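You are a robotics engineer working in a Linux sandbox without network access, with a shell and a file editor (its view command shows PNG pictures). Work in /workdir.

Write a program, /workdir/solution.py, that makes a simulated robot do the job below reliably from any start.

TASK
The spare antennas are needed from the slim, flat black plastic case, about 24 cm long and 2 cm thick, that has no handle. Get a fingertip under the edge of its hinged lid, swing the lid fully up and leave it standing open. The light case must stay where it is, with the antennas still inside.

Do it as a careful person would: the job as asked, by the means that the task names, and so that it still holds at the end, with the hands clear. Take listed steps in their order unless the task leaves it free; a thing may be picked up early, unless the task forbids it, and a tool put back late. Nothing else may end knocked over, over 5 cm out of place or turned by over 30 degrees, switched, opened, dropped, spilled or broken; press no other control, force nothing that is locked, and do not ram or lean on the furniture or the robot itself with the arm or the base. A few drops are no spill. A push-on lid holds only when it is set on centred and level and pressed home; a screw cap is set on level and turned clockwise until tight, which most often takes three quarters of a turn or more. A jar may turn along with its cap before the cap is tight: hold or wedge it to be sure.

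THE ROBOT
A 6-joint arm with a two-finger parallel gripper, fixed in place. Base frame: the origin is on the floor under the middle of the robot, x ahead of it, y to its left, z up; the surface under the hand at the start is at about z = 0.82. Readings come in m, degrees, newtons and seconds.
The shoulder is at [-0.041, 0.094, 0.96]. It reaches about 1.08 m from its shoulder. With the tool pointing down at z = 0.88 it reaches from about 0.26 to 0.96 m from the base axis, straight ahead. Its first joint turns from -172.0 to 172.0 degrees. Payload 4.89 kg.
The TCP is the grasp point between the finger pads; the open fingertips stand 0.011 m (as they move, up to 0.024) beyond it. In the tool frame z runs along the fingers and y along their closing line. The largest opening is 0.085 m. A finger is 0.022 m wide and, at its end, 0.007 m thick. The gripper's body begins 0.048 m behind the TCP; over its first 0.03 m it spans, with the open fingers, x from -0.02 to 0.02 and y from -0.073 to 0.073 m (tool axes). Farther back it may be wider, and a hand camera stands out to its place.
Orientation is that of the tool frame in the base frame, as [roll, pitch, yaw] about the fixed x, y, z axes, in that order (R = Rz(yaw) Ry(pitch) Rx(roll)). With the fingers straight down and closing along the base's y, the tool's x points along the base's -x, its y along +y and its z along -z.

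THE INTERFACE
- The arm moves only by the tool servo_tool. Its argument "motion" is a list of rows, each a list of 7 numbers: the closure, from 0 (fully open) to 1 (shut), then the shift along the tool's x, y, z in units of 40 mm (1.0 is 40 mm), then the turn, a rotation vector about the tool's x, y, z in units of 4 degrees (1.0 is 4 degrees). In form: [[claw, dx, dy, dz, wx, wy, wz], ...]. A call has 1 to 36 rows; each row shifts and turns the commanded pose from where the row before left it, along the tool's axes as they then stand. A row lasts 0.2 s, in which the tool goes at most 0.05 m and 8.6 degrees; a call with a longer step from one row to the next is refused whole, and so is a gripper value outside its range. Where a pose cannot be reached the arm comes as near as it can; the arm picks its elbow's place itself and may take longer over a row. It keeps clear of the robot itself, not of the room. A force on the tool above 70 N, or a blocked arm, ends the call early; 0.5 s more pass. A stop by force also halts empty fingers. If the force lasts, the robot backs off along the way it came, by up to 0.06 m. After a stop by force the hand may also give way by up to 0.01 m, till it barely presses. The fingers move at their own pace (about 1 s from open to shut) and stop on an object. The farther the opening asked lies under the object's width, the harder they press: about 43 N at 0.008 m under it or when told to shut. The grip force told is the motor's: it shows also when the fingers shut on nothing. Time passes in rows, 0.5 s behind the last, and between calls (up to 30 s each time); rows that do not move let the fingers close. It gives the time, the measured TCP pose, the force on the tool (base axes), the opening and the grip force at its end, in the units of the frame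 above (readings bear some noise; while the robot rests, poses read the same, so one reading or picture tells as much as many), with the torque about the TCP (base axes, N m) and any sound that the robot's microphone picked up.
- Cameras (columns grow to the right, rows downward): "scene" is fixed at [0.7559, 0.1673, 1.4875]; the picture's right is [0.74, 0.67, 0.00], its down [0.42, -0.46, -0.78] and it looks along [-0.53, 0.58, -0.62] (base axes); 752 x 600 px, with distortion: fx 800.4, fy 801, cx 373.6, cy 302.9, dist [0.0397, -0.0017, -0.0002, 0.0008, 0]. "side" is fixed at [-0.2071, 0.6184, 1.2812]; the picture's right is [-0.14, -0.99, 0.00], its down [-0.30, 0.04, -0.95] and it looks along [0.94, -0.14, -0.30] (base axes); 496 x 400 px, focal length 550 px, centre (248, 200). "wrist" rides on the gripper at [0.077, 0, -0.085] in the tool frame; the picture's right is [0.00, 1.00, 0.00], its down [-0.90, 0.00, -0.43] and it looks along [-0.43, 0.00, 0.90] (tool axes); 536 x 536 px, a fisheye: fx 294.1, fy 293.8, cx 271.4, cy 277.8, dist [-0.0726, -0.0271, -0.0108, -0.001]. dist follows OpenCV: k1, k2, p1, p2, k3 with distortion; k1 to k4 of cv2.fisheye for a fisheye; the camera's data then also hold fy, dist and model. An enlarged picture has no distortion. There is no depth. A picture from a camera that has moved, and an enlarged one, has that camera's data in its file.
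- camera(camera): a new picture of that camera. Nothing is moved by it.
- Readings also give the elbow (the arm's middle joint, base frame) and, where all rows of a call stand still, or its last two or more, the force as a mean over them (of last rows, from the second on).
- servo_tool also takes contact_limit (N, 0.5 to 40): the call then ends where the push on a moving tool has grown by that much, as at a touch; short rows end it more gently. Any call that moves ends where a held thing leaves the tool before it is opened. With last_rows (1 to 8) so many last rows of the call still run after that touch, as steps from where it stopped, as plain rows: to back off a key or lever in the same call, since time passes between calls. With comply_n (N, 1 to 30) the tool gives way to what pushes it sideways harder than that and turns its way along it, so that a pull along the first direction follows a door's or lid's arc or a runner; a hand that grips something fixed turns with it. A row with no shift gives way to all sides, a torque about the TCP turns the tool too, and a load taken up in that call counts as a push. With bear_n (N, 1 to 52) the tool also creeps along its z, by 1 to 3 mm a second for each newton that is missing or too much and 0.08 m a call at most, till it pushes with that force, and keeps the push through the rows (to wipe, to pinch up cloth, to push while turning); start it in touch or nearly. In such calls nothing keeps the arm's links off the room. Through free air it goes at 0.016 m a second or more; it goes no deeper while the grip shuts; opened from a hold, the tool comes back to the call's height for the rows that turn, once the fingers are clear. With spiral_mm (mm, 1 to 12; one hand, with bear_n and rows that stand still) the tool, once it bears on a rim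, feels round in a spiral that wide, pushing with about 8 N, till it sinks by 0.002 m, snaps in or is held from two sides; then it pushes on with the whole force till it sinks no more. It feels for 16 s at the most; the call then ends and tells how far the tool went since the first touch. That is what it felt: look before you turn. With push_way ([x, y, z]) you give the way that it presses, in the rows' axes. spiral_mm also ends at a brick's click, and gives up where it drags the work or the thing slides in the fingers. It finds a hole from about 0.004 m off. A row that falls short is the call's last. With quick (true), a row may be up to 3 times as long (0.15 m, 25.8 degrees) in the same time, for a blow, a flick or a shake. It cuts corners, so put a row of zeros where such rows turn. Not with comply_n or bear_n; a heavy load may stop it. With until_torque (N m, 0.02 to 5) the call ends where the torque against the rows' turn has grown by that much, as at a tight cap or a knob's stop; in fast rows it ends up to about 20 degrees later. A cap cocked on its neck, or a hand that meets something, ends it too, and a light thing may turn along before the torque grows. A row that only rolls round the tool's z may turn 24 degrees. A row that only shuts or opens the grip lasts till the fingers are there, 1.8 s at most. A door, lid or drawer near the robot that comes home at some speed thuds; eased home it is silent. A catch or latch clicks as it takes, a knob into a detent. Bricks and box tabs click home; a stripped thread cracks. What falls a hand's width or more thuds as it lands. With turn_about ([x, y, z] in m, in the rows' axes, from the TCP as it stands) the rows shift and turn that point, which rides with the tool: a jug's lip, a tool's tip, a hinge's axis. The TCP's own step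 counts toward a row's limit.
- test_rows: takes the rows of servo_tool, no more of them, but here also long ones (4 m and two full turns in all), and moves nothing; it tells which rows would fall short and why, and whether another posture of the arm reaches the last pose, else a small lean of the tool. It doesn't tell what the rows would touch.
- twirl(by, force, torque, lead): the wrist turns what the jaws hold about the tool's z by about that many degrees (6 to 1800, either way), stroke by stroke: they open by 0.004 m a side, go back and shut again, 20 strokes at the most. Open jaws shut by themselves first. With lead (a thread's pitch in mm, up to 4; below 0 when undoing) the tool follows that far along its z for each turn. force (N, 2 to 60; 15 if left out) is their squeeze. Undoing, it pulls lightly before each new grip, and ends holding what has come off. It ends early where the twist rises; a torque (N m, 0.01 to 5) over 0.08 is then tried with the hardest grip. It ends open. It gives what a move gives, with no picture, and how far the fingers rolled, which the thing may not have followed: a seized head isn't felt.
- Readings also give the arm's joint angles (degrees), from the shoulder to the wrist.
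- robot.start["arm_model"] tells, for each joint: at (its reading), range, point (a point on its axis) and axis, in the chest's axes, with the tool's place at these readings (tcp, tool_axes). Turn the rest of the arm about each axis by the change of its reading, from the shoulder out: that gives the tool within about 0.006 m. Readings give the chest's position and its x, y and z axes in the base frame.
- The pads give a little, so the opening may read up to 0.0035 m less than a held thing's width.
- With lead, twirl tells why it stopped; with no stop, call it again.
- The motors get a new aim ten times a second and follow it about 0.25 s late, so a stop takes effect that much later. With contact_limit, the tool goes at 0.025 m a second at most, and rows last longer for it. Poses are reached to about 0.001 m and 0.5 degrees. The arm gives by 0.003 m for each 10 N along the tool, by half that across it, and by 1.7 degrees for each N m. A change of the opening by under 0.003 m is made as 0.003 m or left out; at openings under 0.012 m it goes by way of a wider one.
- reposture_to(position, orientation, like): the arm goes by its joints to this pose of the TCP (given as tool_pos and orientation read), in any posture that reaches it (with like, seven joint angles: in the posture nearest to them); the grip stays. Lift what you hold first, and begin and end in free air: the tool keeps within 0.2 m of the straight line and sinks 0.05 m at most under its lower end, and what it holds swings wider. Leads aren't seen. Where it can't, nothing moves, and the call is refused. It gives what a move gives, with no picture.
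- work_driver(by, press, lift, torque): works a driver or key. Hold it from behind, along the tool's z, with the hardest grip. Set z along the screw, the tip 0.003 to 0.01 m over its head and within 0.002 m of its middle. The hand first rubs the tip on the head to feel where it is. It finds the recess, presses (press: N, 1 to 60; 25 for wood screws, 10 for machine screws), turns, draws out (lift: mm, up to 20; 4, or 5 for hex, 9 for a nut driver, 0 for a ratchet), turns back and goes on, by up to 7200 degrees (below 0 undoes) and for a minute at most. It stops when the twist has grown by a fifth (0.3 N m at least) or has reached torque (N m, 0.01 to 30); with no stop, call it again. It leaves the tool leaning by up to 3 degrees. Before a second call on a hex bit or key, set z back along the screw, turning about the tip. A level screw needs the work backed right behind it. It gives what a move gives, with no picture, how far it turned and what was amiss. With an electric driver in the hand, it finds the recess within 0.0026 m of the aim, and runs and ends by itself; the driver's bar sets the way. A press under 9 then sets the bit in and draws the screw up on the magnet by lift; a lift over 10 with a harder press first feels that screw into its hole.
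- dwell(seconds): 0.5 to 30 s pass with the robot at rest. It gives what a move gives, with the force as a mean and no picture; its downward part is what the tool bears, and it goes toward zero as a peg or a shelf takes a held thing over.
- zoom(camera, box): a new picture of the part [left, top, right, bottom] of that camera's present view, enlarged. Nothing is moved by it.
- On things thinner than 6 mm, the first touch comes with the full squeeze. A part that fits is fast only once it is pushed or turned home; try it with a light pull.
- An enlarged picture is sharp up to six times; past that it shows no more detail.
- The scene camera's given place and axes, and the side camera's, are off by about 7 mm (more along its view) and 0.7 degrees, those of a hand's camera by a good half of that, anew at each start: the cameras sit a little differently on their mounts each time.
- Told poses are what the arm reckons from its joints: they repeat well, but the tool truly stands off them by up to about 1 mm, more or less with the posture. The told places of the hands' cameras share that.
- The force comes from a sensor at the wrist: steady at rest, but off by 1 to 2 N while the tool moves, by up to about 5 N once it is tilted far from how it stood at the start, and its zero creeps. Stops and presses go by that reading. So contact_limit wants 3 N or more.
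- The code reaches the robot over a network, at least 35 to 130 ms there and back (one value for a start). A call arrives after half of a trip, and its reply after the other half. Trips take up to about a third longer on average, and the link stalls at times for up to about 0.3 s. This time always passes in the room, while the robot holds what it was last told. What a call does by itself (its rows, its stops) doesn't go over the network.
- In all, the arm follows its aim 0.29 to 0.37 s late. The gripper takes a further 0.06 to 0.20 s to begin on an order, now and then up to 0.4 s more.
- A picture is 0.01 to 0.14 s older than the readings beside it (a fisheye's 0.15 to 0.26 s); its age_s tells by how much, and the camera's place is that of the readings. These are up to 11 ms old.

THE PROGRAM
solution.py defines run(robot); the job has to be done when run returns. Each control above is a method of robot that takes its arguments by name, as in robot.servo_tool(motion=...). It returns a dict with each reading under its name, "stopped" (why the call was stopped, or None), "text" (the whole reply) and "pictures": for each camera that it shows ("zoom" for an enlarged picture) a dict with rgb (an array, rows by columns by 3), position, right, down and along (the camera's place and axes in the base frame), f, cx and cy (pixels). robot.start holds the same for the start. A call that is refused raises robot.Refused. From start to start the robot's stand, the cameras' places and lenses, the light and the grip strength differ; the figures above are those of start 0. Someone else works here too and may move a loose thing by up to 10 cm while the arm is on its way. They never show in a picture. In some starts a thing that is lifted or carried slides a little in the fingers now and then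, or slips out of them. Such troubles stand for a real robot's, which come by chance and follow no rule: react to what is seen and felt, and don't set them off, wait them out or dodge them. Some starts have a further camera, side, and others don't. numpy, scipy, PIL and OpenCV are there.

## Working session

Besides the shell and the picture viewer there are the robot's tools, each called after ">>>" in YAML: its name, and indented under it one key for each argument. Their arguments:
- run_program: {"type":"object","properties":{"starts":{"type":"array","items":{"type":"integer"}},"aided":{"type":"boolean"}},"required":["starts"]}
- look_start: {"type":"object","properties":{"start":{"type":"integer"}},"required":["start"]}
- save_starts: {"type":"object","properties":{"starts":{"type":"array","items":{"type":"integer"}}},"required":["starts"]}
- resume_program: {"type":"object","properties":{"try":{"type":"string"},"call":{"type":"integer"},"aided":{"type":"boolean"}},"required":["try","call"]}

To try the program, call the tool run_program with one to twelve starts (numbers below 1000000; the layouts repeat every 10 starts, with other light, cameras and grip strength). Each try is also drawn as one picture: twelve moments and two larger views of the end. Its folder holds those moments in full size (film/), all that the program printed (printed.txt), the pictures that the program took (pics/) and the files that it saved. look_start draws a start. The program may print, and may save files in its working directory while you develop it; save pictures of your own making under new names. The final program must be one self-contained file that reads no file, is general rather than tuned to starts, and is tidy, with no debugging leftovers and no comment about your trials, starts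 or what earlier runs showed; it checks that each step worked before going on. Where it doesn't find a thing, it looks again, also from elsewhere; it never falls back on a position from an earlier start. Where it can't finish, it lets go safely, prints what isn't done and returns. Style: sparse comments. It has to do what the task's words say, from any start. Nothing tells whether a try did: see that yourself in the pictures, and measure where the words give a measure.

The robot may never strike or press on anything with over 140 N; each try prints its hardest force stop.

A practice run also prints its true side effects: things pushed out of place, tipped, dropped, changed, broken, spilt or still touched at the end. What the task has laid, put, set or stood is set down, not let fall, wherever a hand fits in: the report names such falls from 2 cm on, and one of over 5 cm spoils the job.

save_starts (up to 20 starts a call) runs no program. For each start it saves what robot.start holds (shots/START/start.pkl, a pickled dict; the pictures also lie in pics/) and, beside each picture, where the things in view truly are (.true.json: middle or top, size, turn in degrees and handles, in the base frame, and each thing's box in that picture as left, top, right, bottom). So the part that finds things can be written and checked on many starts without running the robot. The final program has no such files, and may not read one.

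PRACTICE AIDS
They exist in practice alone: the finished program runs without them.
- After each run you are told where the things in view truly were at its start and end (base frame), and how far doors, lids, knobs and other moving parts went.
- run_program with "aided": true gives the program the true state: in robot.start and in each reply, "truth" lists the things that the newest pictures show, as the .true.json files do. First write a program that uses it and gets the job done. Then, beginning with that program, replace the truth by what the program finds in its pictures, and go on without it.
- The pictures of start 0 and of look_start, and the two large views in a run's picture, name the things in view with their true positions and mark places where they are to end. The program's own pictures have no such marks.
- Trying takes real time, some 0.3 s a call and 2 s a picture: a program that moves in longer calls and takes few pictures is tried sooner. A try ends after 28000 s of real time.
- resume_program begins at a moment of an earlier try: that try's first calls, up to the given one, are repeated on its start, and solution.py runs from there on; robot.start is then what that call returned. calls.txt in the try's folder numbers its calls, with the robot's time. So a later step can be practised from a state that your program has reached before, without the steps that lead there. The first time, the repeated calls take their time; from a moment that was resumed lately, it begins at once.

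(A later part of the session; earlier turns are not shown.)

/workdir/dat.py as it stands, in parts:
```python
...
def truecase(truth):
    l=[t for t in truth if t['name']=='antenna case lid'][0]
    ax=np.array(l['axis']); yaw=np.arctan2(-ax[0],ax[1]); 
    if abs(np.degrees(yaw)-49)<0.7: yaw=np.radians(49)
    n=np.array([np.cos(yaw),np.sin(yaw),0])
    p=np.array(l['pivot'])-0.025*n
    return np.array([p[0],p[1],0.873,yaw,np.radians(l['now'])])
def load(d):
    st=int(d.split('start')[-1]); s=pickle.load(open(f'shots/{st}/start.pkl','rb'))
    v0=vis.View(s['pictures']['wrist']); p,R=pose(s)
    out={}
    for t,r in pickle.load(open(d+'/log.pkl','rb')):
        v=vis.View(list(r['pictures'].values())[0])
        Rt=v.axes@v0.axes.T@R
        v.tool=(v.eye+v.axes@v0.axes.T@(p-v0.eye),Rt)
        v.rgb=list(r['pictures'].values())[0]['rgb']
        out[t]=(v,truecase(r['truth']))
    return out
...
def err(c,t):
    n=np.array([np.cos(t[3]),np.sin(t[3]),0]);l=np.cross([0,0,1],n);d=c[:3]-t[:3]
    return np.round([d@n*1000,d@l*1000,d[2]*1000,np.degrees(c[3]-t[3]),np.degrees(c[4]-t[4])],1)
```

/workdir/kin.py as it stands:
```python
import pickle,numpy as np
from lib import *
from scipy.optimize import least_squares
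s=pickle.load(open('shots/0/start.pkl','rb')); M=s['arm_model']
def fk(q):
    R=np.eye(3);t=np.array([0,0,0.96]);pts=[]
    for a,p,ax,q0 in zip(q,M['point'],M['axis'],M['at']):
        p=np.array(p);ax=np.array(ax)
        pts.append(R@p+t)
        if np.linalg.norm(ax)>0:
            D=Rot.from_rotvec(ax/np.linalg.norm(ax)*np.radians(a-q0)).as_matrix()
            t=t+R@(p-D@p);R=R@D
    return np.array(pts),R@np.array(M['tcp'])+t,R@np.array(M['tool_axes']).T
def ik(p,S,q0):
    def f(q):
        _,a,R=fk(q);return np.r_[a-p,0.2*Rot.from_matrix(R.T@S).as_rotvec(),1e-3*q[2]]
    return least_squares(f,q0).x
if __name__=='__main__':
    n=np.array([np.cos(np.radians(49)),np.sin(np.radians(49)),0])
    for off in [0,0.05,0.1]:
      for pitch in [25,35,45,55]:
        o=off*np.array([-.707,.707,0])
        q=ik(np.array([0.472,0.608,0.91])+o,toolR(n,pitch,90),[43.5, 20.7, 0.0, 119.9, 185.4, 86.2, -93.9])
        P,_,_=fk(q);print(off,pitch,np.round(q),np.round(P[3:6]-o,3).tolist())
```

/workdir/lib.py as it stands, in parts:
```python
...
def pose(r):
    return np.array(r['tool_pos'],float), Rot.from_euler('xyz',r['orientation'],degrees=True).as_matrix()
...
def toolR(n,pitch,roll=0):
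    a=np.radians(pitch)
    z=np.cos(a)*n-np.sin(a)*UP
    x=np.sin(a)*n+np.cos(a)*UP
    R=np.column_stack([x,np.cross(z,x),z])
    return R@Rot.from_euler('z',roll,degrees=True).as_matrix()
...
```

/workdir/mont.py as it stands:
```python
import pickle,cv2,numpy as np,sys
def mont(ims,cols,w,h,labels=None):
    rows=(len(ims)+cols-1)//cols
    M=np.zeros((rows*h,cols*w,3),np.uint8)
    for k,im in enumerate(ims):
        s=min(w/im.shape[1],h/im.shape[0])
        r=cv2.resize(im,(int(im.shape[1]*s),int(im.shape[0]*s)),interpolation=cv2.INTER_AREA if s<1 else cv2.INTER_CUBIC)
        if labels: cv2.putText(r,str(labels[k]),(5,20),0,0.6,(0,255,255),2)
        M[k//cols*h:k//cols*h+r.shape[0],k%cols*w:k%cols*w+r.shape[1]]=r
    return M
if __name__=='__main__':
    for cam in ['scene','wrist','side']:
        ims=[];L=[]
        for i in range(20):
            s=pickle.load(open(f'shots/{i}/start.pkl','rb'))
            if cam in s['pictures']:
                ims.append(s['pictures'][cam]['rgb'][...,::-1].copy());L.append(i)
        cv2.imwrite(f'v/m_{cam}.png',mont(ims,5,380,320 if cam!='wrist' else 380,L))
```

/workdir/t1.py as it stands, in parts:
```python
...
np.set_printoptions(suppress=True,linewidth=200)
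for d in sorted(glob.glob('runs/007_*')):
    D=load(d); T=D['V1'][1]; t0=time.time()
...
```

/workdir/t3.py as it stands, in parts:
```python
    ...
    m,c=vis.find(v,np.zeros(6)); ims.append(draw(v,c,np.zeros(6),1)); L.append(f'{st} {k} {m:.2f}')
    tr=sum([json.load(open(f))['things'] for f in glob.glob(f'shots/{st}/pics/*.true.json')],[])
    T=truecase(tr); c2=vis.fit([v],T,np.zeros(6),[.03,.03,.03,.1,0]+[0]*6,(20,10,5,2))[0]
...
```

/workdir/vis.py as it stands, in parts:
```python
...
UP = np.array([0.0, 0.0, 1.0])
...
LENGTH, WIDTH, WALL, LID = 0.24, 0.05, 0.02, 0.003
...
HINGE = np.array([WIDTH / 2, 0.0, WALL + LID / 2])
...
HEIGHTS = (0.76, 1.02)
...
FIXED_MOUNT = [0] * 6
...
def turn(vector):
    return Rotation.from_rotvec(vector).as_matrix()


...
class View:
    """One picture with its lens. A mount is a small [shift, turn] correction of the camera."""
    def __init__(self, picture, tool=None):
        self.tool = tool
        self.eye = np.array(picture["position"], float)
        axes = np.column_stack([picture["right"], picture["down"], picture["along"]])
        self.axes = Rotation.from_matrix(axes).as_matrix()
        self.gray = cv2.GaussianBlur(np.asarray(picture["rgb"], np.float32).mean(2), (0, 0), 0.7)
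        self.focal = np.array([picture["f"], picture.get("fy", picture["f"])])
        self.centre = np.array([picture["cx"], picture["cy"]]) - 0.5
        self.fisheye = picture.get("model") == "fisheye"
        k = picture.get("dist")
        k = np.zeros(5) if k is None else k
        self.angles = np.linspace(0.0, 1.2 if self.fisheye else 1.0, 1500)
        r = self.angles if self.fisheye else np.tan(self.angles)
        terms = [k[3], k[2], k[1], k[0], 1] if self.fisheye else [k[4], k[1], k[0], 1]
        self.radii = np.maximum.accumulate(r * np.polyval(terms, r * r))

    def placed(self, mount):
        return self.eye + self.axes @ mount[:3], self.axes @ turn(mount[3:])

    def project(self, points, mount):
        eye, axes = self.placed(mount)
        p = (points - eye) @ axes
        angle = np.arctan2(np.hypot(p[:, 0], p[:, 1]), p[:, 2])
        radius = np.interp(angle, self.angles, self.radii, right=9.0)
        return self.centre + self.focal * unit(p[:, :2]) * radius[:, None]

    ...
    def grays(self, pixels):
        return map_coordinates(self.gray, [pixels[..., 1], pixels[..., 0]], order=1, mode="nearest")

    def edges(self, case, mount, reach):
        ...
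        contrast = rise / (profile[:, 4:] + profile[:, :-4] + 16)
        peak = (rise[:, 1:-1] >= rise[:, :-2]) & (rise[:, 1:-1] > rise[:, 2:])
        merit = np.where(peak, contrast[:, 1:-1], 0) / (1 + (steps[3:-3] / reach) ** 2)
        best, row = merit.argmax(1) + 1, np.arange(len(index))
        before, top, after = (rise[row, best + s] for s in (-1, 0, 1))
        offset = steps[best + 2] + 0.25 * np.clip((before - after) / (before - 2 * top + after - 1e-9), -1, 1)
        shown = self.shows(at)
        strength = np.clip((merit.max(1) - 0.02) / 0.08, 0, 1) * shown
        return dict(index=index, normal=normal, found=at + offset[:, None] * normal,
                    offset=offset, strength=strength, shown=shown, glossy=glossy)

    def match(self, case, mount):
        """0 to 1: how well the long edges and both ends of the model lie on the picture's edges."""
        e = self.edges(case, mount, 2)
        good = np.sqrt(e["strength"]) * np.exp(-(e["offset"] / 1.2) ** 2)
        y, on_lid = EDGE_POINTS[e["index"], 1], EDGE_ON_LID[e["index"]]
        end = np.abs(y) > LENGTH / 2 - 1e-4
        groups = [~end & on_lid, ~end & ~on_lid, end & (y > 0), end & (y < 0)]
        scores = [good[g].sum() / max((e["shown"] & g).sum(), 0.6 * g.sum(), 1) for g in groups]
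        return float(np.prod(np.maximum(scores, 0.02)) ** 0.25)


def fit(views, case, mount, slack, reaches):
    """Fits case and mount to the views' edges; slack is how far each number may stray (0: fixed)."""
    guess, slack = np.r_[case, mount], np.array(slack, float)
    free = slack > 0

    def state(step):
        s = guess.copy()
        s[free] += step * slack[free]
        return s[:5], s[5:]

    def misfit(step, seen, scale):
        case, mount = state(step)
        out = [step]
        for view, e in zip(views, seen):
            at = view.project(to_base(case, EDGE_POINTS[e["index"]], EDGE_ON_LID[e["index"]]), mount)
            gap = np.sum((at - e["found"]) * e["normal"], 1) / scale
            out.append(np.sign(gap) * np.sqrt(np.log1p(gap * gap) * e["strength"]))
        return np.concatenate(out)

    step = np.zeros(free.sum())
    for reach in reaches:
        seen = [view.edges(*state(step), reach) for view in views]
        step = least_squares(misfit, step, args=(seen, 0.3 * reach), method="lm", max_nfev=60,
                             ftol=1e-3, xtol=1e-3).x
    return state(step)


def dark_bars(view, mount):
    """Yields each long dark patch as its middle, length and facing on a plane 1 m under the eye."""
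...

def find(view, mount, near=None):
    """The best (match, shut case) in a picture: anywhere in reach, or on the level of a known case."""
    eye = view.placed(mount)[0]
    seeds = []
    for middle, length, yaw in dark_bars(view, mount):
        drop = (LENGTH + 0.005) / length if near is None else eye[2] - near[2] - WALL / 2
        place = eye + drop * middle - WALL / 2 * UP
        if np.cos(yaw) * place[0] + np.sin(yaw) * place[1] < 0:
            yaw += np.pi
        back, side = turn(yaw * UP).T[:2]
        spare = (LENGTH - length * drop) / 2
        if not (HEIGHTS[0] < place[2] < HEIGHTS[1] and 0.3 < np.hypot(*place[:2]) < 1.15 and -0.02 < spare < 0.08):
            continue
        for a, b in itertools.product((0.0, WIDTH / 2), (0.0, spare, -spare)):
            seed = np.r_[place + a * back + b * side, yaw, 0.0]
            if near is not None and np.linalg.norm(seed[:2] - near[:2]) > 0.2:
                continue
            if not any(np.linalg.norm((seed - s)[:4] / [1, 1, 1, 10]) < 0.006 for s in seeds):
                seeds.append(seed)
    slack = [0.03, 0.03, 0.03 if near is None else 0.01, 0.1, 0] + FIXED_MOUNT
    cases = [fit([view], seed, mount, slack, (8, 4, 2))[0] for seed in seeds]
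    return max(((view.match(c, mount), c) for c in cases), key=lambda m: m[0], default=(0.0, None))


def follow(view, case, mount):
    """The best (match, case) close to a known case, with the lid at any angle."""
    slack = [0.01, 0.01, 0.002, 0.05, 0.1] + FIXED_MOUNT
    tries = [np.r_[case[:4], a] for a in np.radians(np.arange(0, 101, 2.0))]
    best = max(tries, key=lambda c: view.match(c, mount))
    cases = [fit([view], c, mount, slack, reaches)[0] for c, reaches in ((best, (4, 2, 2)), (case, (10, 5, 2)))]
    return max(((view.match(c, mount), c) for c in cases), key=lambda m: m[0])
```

View /workdir/v/m.png

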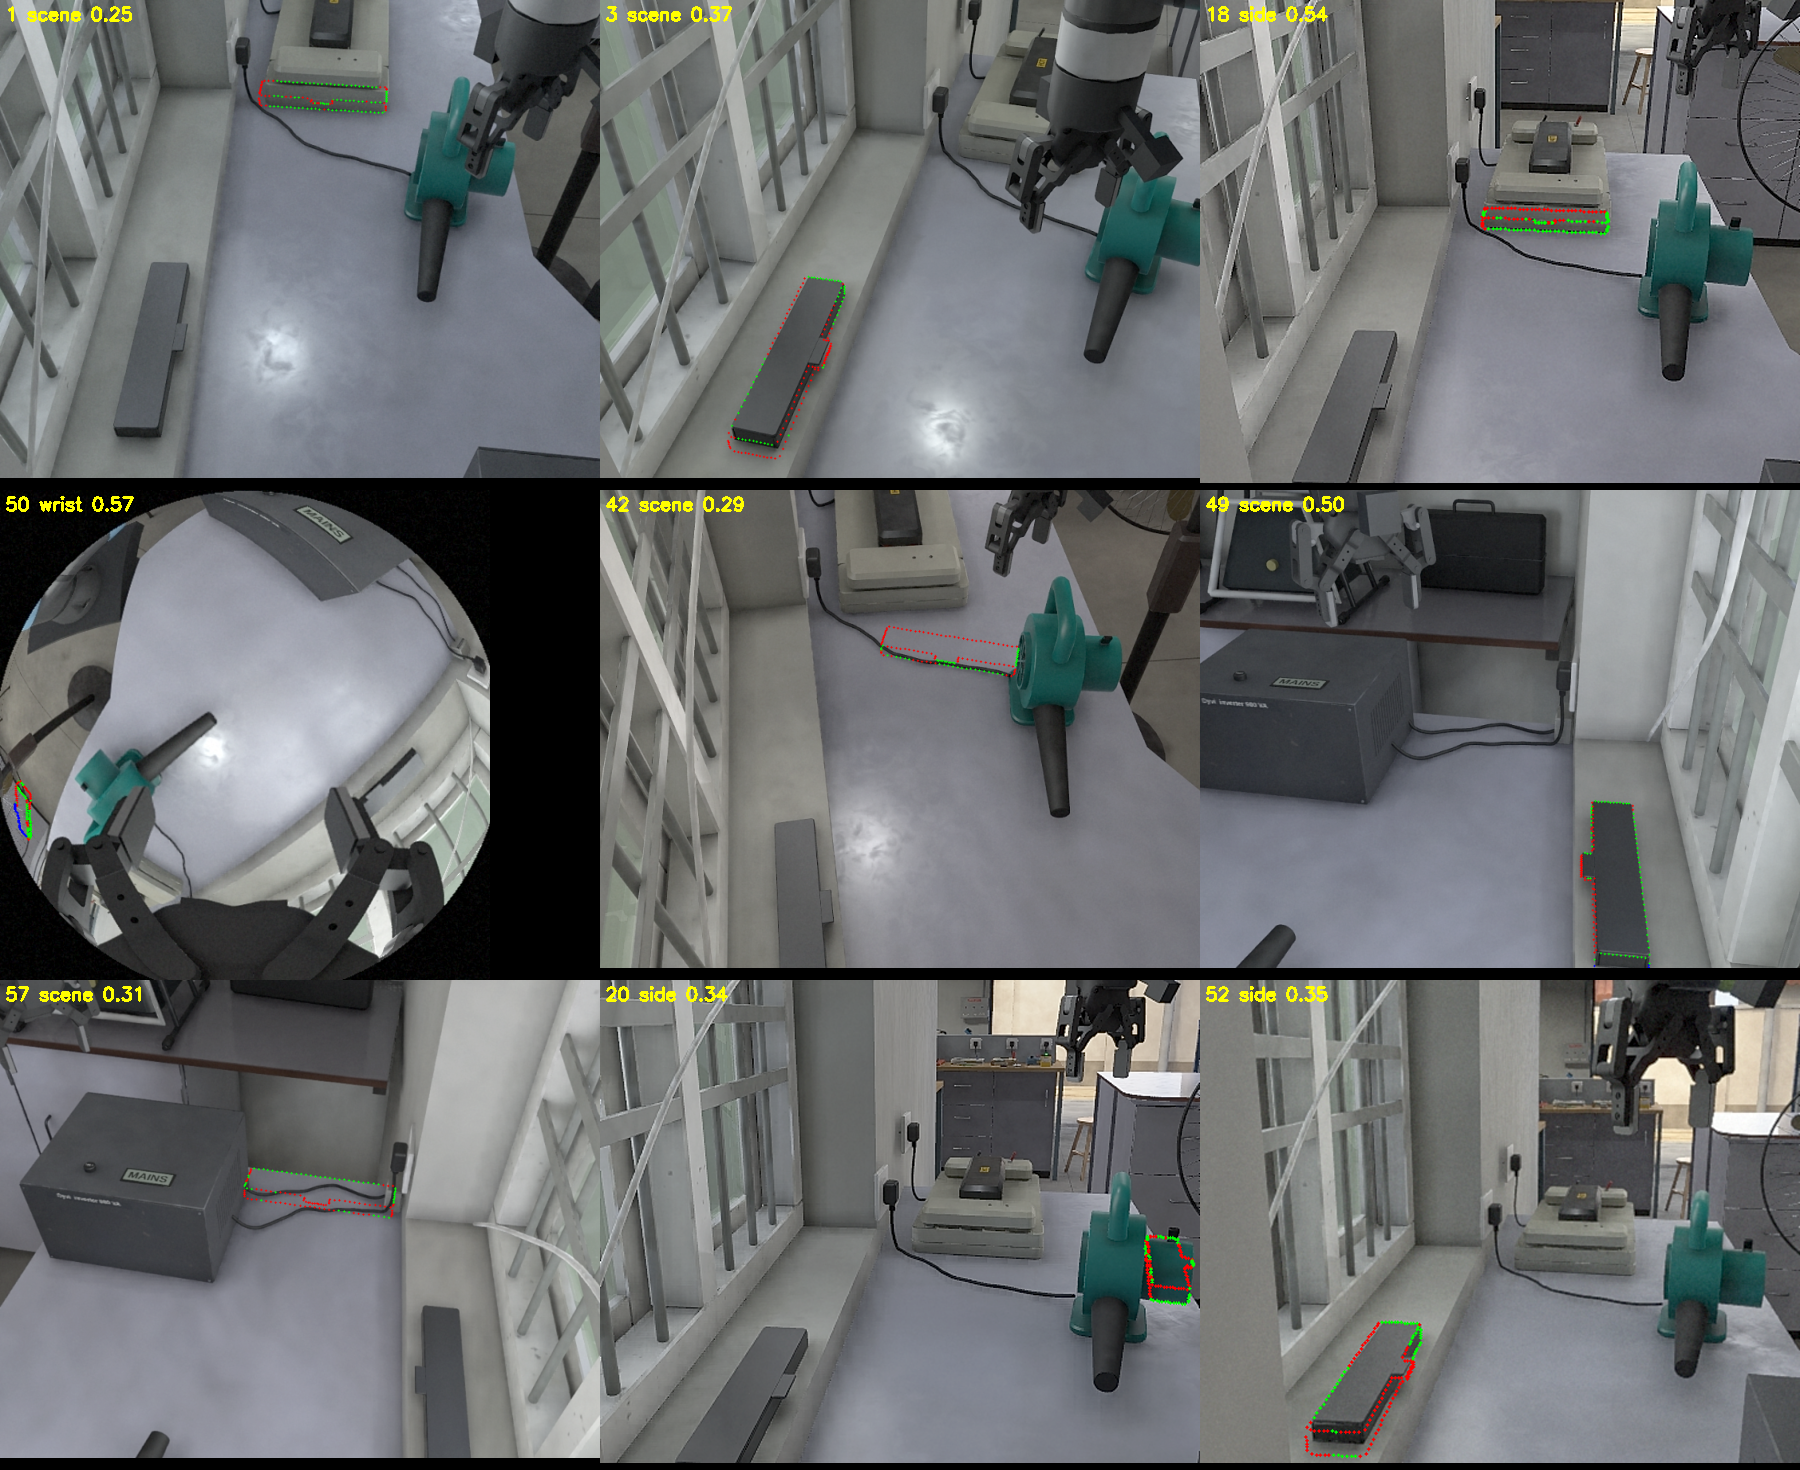

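```bash
cd /workdir; python3 - <<'E'
s=open('vis.py').read()
a=s.index('def find(view'); b=s.index('def follow(')
s=s[:a]+'''def find(view, mount, near=None):
    """The best (match, shut case) in a picture: anywhere in reach, or on the level of a known case."""
    eye = view.placed(mount)[0]
    seeds = []
    for middle, length, yaw in dark_bars(view, mount):
        back, side = turn(yaw * UP).T[:2]
        outline = LENGTH + WALL * abs(middle @ side)
        drop = outline / length if near is None else eye[2] - near[2] - WALL / 2
        place = eye + drop * middle - WALL / 2 * UP
        spare = (outline - length * drop) / 2
        if not (HEIGHTS[0] < place[2] < HEIGHTS[1] and 0.3 < np.hypot(*place[:2]) < 1.15 and -0.02 < spare < 0.08):
            continue
        if near is not None and np.linalg.norm(place - near[:3]) > 0.2:
            continue
        if back @ place < 0:
            yaw, back = yaw + np.pi, -back
        for a, b in itertools.product((0.0, WIDTH / 2), (0.0, spare, -spare)):
            seed = np.r_[place + a * back + b * side, yaw, 0.0]
            if not any(np.linalg.norm((seed - s)[:4] / [1, 1, 1, 10]) < 0.006 for s in seeds):
                seeds.append(seed)
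    slack = [0.03, 0.03, 0.03 if near is None else 0.01, 0.1, 0] + FIXED_MOUNT
    cases = [fit([view], seed, mount, slack, (12, 8, 4, 2))[0] for seed in seeds]
    return max(((view.match(c, mount), c) for c in cases), key=lambda m: m[0], default=(0.0, None))


'''+s[b:]
s=s.replace('''        return dict(index=index, normal=normal, found=at + offset[:, None] * normal,
                    offset=offset, strength=strength, shown=shown, glossy=glossy)''','''        return dict(index=index, normal=normal, found=at + offset[:, None] * normal,
                    offset=offset, strength=strength, shown=shown, black=~glossy & shown)''')
s=s.replace('''        return float(np.prod(np.maximum(scores, 0.02)) ** 0.25)''','''        if not e["black"].any():
            return 0.0
        inner, outer = (self.grays(e["found"] + s * e["normal"])[e["black"]] for s in (-2, 4))
        self.ratio = np.median(inner / (outer + 1))
        blackness = np.interp(self.ratio, [0.55, 0.8], [1.0, 0.5])
        return float(blackness * np.prod(np.maximum(scores, 0.02)) ** 0.25)''')
open('vis.py','w').write(s)
E
cat > t2.py <<'E'
from dat import *
import time,json,os,sys
np.set_printoptions(suppress=True,linewidth=200)
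good=[];bad=[];miss=[];az=[]
for st in sorted(map(int,os.listdir('shots'))):
    s=pickle.load(open(f'shots/{st}/start.pkl','rb'))
    tr=sum([json.load(open(f))['things'] for f in glob.glob(f'shots/{st}/pics/*.true.json')],[])
    T=truecase(tr); ok=[]
    p=s['pictures']['scene']; a=p['position']+p['along']*(0.85-p['position'][2])/p['along'][2]; az.append(round(np.degrees(np.arctan2(a[1],a[0]))))
    for k,p in s['pictures'].items():
        v=vis.View(p,pose(s) if k=='wrist' else None)
        m,c=vis.find(v,np.zeros(6))
        if c is None: continue
        v.match(c,np.zeros(6))
        d=np.linalg.norm(c[:3]-T[:3])
        (good if d<0.06 else bad).append((round(m,2),round(float(v.ratio),2),st,k))
        if d<0.06 and m>0.55: ok.append(k)
    if 'scene' not in ok: miss.append((st,ok))
print('bad',sorted(bad)[-8:]);print('good',sorted(good)[:24],'max ratio',sorted(g[1] for g in good)[-8:]);print(miss); print(sorted(az))
E
python3 t2.py
cat > t4.py <<'E'
from dat import *
import time
np.set_printoptions(suppress=True,linewidth=200)
for d in sorted(glob.glob('runs/007_*')):
    D=load(d); Z=np.zeros(6)
    m0,c=vis.find(D['V0'][0],Z); o=[f'{m0:.2f} {err(c,D["V0"][1])}']
    for k in ['V1','V2','V3','V4']:
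        o.append('%.2f/%.2f'%(vis.find(D[k][0],Z,c)[0],vis.follow(D[k][0],c,Z)[0]))
    vs=[D[k][0] for k in ['V0','V1','V2','V3']]
    c,m=vis.fit(vs,c,Z,[.02,.02,.02,.1,0]+[.004]*3+[.008]*3,[16,10,6,4,2,2])
    print(d,*o,err(c,D['V1'][1]))
    for k in ['V4','pop','end','end2']:
        t0=time.time(); q,c2=vis.follow(D[k][0],c,m)
        print('     ',k,round(q,2),round(np.degrees(D[k][1][4]),1),err(c2,D[k][1]),round(time.time()-t0,2),end='')
    print()
E
python3 t4.py
```

```text
bad [(0.25, 0.34, 13, 'wrist'), (0.25, 0.52, 4, 'wrist'), (0.27, 0.6, 44, 'wrist'), (0.29, 0.41, 57, 'scene'), (0.29, 0.66, 29, 'side'), (0.33, 0.57, 21, 'side'), (0.38, 0.18, 18, 'side'), (0.46, 0.64, 50, 'wrist')]
good [(0.32, 0.23, 700036, 'wrist'), (0.32, 0.24, 51, 'wrist'), (0.32, 0.48, 2, 'scene'), (0.33, 0.21, 9, 'wrist'), (0.33, 0.3, 14, 'wrist'), (0.33, 0.3, 21, 'wrist'), (0.33, 0.47, 20, 'side'), (0.33, 0.88, 49, 'scene'), (0.34, 0.2, 18, 'wrist'), (0.35, 0.28, 2, 'wrist'), (0.51, 0.71, 52, 'scene'), (0.54, 0.66, 26, 'scene'), (0.58, 0.64, 13, 'scene'), (0.61, 0.64, 54, 'scene'), (0.63, 0.59, 800037, 'scene'), (0.63, 0.62, 29, 'scene'), (0.67, 0.19, 57, 'side'), (0.7, 0.23, 27, 'wrist'), (0.7, 0.48, 999939, 'scene'), (0.7, 0.62, 5, 'scene'), (0.71, 0.58, 50, 'scene'), (0.76, 0.57, 3032, 'scene'), (0.77, 0.3, 24, 'wrist'), (0.77, 0.51, 40033, 'scene')] max ratio [0.59, 0.62, 0.62, 0.64, 0.64, 0.66, 0.71, 0.88]
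[(2, ['side']), (17, ['side']), (26, ['side']), (42, ['side']), (44, ['side']), (49, ['side']), (52, ['side']), (57, ['side'])]
[24, 26, 28, 28, 28, 29, 30, 30, 31, 32, 33, 33, 33, 34, 34, 34, 35, 36, 36, 36, 36, 36, 37, 37, 38, 40, 42, 42, 43, 66, 69, 70, 70, 70, 70, 71, 73, 74, 74, 75, 76, 76, 76, 76, 77, 77, 77, 78, 78, 78, 79, 79, 79, 80, 82, 82, 84, 85, 87, 91]
runs/007_start10 0.75 [ 2.2 -1.2  2.6 -0.8  0. ] 0.78/0.85 0.72/0.73 0.83/0.85 0.71/0.72 [-0.5 -0.2 -0.3 -0.2  0. ]
      V4 0.77 -0.0 [-0.7  0.1 -0.4 -0.1  0.4] 0.1      pop 0.77 12.0 [-0.6  0.1 -0.4 -0.2  0.4] 0.1      end 0.69 95.0 [ 0.1  0.7 -1.2 -0.1 -0.6] 0.1      end2 0.89 95.0 [ 1.1  0.6 -2.2 -0.3 -1.7] 0.09
runs/007_start11 0.88 [ 0.6  0.4 -7.1 -0.2  0. ] 0.84/0.91 0.82/0.83 0.87/0.88 0.82/0.83 [-0.4  0.3 -0.4  0.1  0. ]
      V4 0.87 -0.0 [-0.6  0.3 -0.3  0.2  0.5] 0.09      pop 0.83 10.7 [-0.3  0.3 -0.4  0.1  0.4] 0.1      end 0.67 78.3 [ 0.3  0.5 -1.3 -0.  -0.7] 0.1      end2 0.89 78.3 [ 0.8  0.6 -2.4 -0.1 -1.4] 0.09
runs/007_start12 0.91 [-4.5  1.8  4.3 -0.6  0. ] 0.81/0.89 0.78/0.79 0.83/0.85 0.75/0.77 [-0.7  1.5 -0.4  0.   0. ]
      V4 0.87 -0.0 [-0.6  1.5 -0.5  0.1  0.6] 0.09      pop 0.7 11.9 [-0.2  1.8 -0.6  0.1  0.5] 0.1      end 0.67 85.5 [-0.3  2.2 -1.1 -0.  -0.6] 0.09      end2 0.89 85.5 [ 0.2  2.3 -2.3 -0.1 -1. ] 0.09
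runs/007_start13 0.85 [ 0.   2.5 -0.4 -0.7  0. ] 0.84/0.89 0.71/0.73 0.87/0.86 0.83/0.83 [ 1.   1.2  0.5 -0.   0. ]
      V4 0.87 -0.0 [0.4 0.9 0.5 0.1 0.5] 0.09      pop 0.73 6.9 [ 0.8  0.9  0.1 -0.   0.5] 0.1      end 0.83 57.0 [ 1.7  1.7 -0.7 -0.4 -0.5] 0.1      end2 0.86 57.0 [ 1.3  1.2 -1.  -0.3 -0.6] 0.09
runs/007_start14 0.89 [ 0.5  1.6 -5.9  0.2  0. ] 0.85/0.91 0.80/0.80 0.89/0.91 0.84/0.86 [-0.7  1.1  0.1 -0.   0. ]
      V4 0.86 -0.0 [-0.9  1.3  0.1  0.1  0.6] 0.09      pop 0.82 10.9 [-0.5  1.2  0.1 -0.1  0.4] 0.1      end 0.88 58.1 [-0.7  1.8 -0.8  0.  -0.7] 0.1      end2 0.87 58.1 [-0.2  1.6 -1.4  0.2 -0.5] 0.09
runs/007_start15 0.76 [-0.7 -2.5  1.6  0.   0. ] 0.82/0.87 0.73/0.73 0.86/0.88 0.78/0.80 [ 1.1 -1.3 -0.   0.   0. ]
      V4 0.8 -0.0 [ 0.9 -1.4  0.2  0.2  0.5] 0.09      pop 0.66 9.4 [ 1.2 -1.1 -0.1  0.1  0.4] 0.1      end 0.67 95.0 [ 1.6 -1.1 -0.6  0.5 -0.3] 0.1      end2 0.93 95.0 [ 2.  -0.7 -1.9  0.3 -1.4] 0.09
runs/007_start8 0.91 [ 5.7 -0.6 -0.9 -0.2  0. ] 0.88/0.91 0.81/0.83 0.89/0.91 0.87/0.88 [ 1.9 -1.9 -0.5 -0.1  0. ]
      V4 0.89 -0.0 [ 1.4 -2.1 -0.6  0.1  0.5] 0.09      pop 0.77 10.5 [ 1.3 -1.2 -1.  -0.2  0.4] 0.09      end 0.76 95.0 [ 1.7 -1.1 -1.   0.1 -0. ] 0.1      end2 0.92 95.0 [ 2.3 -1.1 -2.1 -0.2 -1.1] 0.09
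runs/007_start9 0.85 [ 6.8  0.5  0.3 -0.3  0. ] 0.85/0.89 0.72/0.73 0.90/0.90 0.85/0.86 [ 1.8 -0.3 -0.   0.   0. ]
      V4 0.87 -0.0 [ 1.8 -0.2 -0.2  0.1  0.5] 0.09      pop 0.78 11.2 [ 1.6 -0.2 -0.3 -0.1  0.5] 0.1      end 0.82 29.4 [ 4.1  0.7 -1.5  0.1 -0.1] 0.09      end2 0.9 29.4 [ 1.8 -0.9 -0.7  0.2 -0.1] 0.09
```

```bash
cd /workdir; python3 - <<'E'
s=open('vis.py').read()
a=s.index('        if not e["black"].any():'); b=s.index('def fit(')
s=s[:a]+'        return float(np.prod(np.maximum(scores, 0.02)) ** 0.25)\n\n\n'+s[b:]
s=s.replace(', black=~glossy & shown)',')')
open('vis.py','w').write(s)
E
cat > t5.py <<'E'
from dat import *
np.set_printoptions(suppress=True,linewidth=200,precision=2)
DD=[load(d) for d in sorted(glob.glob('runs/007_*'))]; Z=np.zeros(6)
base=[]
for D in DD:
    base.append(vis.fit([D[k][0] for k in ['V0','V1','V2','V3']],D['V1'][1],Z,[.02,.02,.02,.1,0]+[.004]*3+[.008]*3,[16,10,6,4,2,2]))
for hx in [0.025,0.0255,0.026]:
  for hz in [0.0205,0.0215,0.0225]:
    vis.HINGE[:]=[hx,0,hz]; R={'end':[],'end2':[]}
    for D,(c,m) in zip(DD,base):
        for k in R:
            if D[k][1][4]<1.3: continue
            c0=c.copy();c0[4]=D[k][1][4]
            c2=vis.fit([D[k][0]],c0,m,[.01,.01,.002,.05,.1]+[0]*6,(5,3,2,2))[0]
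            R[k].append(np.r_[err(c2,D[k][1])-err(c,D['V1'][1]),D[k][0].match(c2,m)])
    print(hx,hz,*[np.mean(R[k],0) for k in R])
E
python3 t5.py
python3 - <<'E'
# room geometry near the case, and the path of the wrist flip
import sys; sys.path.insert(0,'/workdir')
from dat import *
from mont import mont
D=load('runs/007_start8'); Z=np.zeros(6)
c,m=vis.fit([D[k][0] for k in ['V0','V1','V2','V3']],D['V1'][1],Z,[.02,.02,.02,.1,0]+[.004]*3+[.008]*3,[16,10,6,4,2,2])
n=np.array([.7071,.7071,0]);l=np.array([-.7071,.7071,0])
ims=[]
for k in ['V1','V3']:
    v=D[k][0]; im=cv2.resize(v.rgb[...,::-1],None,fx=1.7,fy=1.7)
    for (a,z),col in zip([(-0.05,0),(0.07,0),(0.07,0.035),(0.10,0.035)],[(0,0,255),(0,255,0),(255,0,0),(0,255,255)]):
        P=c[:3]+a*n+z*vis.UP+np.linspace(-.2,.2,21)[:,None]*l
        for u in v.project(P,m): cv2.circle(im,tuple((u*1.7).astype(int).tolist()),2,col,-1)
    ims.append(im)
cv2.imwrite('v/m.png',np.hstack(ims))
from kin import *
N=np.array([np.cos(np.radians(49)),np.sin(np.radians(49)),0])
pre=np.array([0.523,0.666,0])-0.27*N;pre[2]=1.14
qa=ik(pre,toolR(N,75,180),[44,0,0,100,110,86,0]);qb=ik(pre,toolR(N,40,0),[44,0,0,100,-40,-86,0]);print(qa.round(),qb.round())
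for t in np.linspace(0,1,9):
    P,p,R=fk(qa+t*(qb-qa)); f=lambda x:np.round([(x-[.506,.648,0])@n,(x-[.506,.648,0])@l,x[2]],2)
    print(f(p),f(P[5]),f(P[4]))
E
```

```text
0.025 0.0205 [-0.28  0.42  0.04  0.22 -0.64  0.73] [ 0.6   0.66 -1.2  -0.04 -1.7   0.92]
0.025 0.0215 [ 0.4   0.56 -0.74  0.12 -0.46  0.69] [ 1.02  0.66 -1.86 -0.04 -1.32  0.91]
0.025 0.0225 [ 1.18  0.9  -1.54 -0.08 -0.54  0.66] [ 1.46  0.54 -2.56  0.06 -0.88  0.84]
0.0255 0.0205 [-0.04  0.4  -0.1   0.2  -2.12  0.74] [ 0.66  0.7  -1.24 -0.04 -2.72  0.79]
0.0255 0.0215 [ 0.54  0.56 -0.8   0.1  -2.04  0.74] [ 1.    0.7  -1.84 -0.02 -2.36  0.78]
0.0255 0.0225 [ 1.36  0.8  -1.74 -0.02 -1.88  0.69] [ 1.44  0.5  -2.68  0.04 -1.9   0.74]
0.026 0.0205 [ 0.1   0.32 -0.52  0.22 -3.02  0.79] [ 0.58  0.74 -1.54 -0.04 -3.44  0.82]
0.026 0.0215 [ 0.74  0.54 -1.24  0.1  -3.    0.75] [ 0.94  0.72 -1.9  -0.02 -3.32  0.81]
0.026 0.0225 [ 1.56  0.68 -2.14  0.06 -2.88  0.71] [ 1.36  0.54 -2.5   0.02 -3.06  0.74]
[ 43.  -3.  -0.  99. 110.  89.  -5.] [ 41.   1.  -0.  91. -38. -84.  -5.]
[-0.24 -0.02  1.14] [-0.4  -0.02  1.35] [-0.41 -0.15  1.35]
[-0.31  0.07  1.12] [-0.4  -0.02  1.35] [-0.4  -0.15  1.35]
[-0.36  0.15  1.16] [-0.39 -0.02  1.35] [-0.4  -0.15  1.35]
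[-0.36  0.2   1.22] [-0.39 -0.03  1.36] [-0.39 -0.15  1.36]
[-0.33  0.21  1.27] [-0.38 -0.03  1.36] [-0.39 -0.15  1.36]
[-0.27  0.19  1.29] [-0.38 -0.03  1.36] [-0.39 -0.16  1.36]
[-0.21  0.14  1.26] [-0.37 -0.03  1.37] [-0.38 -0.16  1.37]
[-0.2   0.07  1.2 ] [-0.37 -0.03  1.37] [-0.38 -0.16  1.37]
[-0.24 -0.02  1.14] [-0.37 -0.04  1.37] [-0.37 -0.16  1.37]
```

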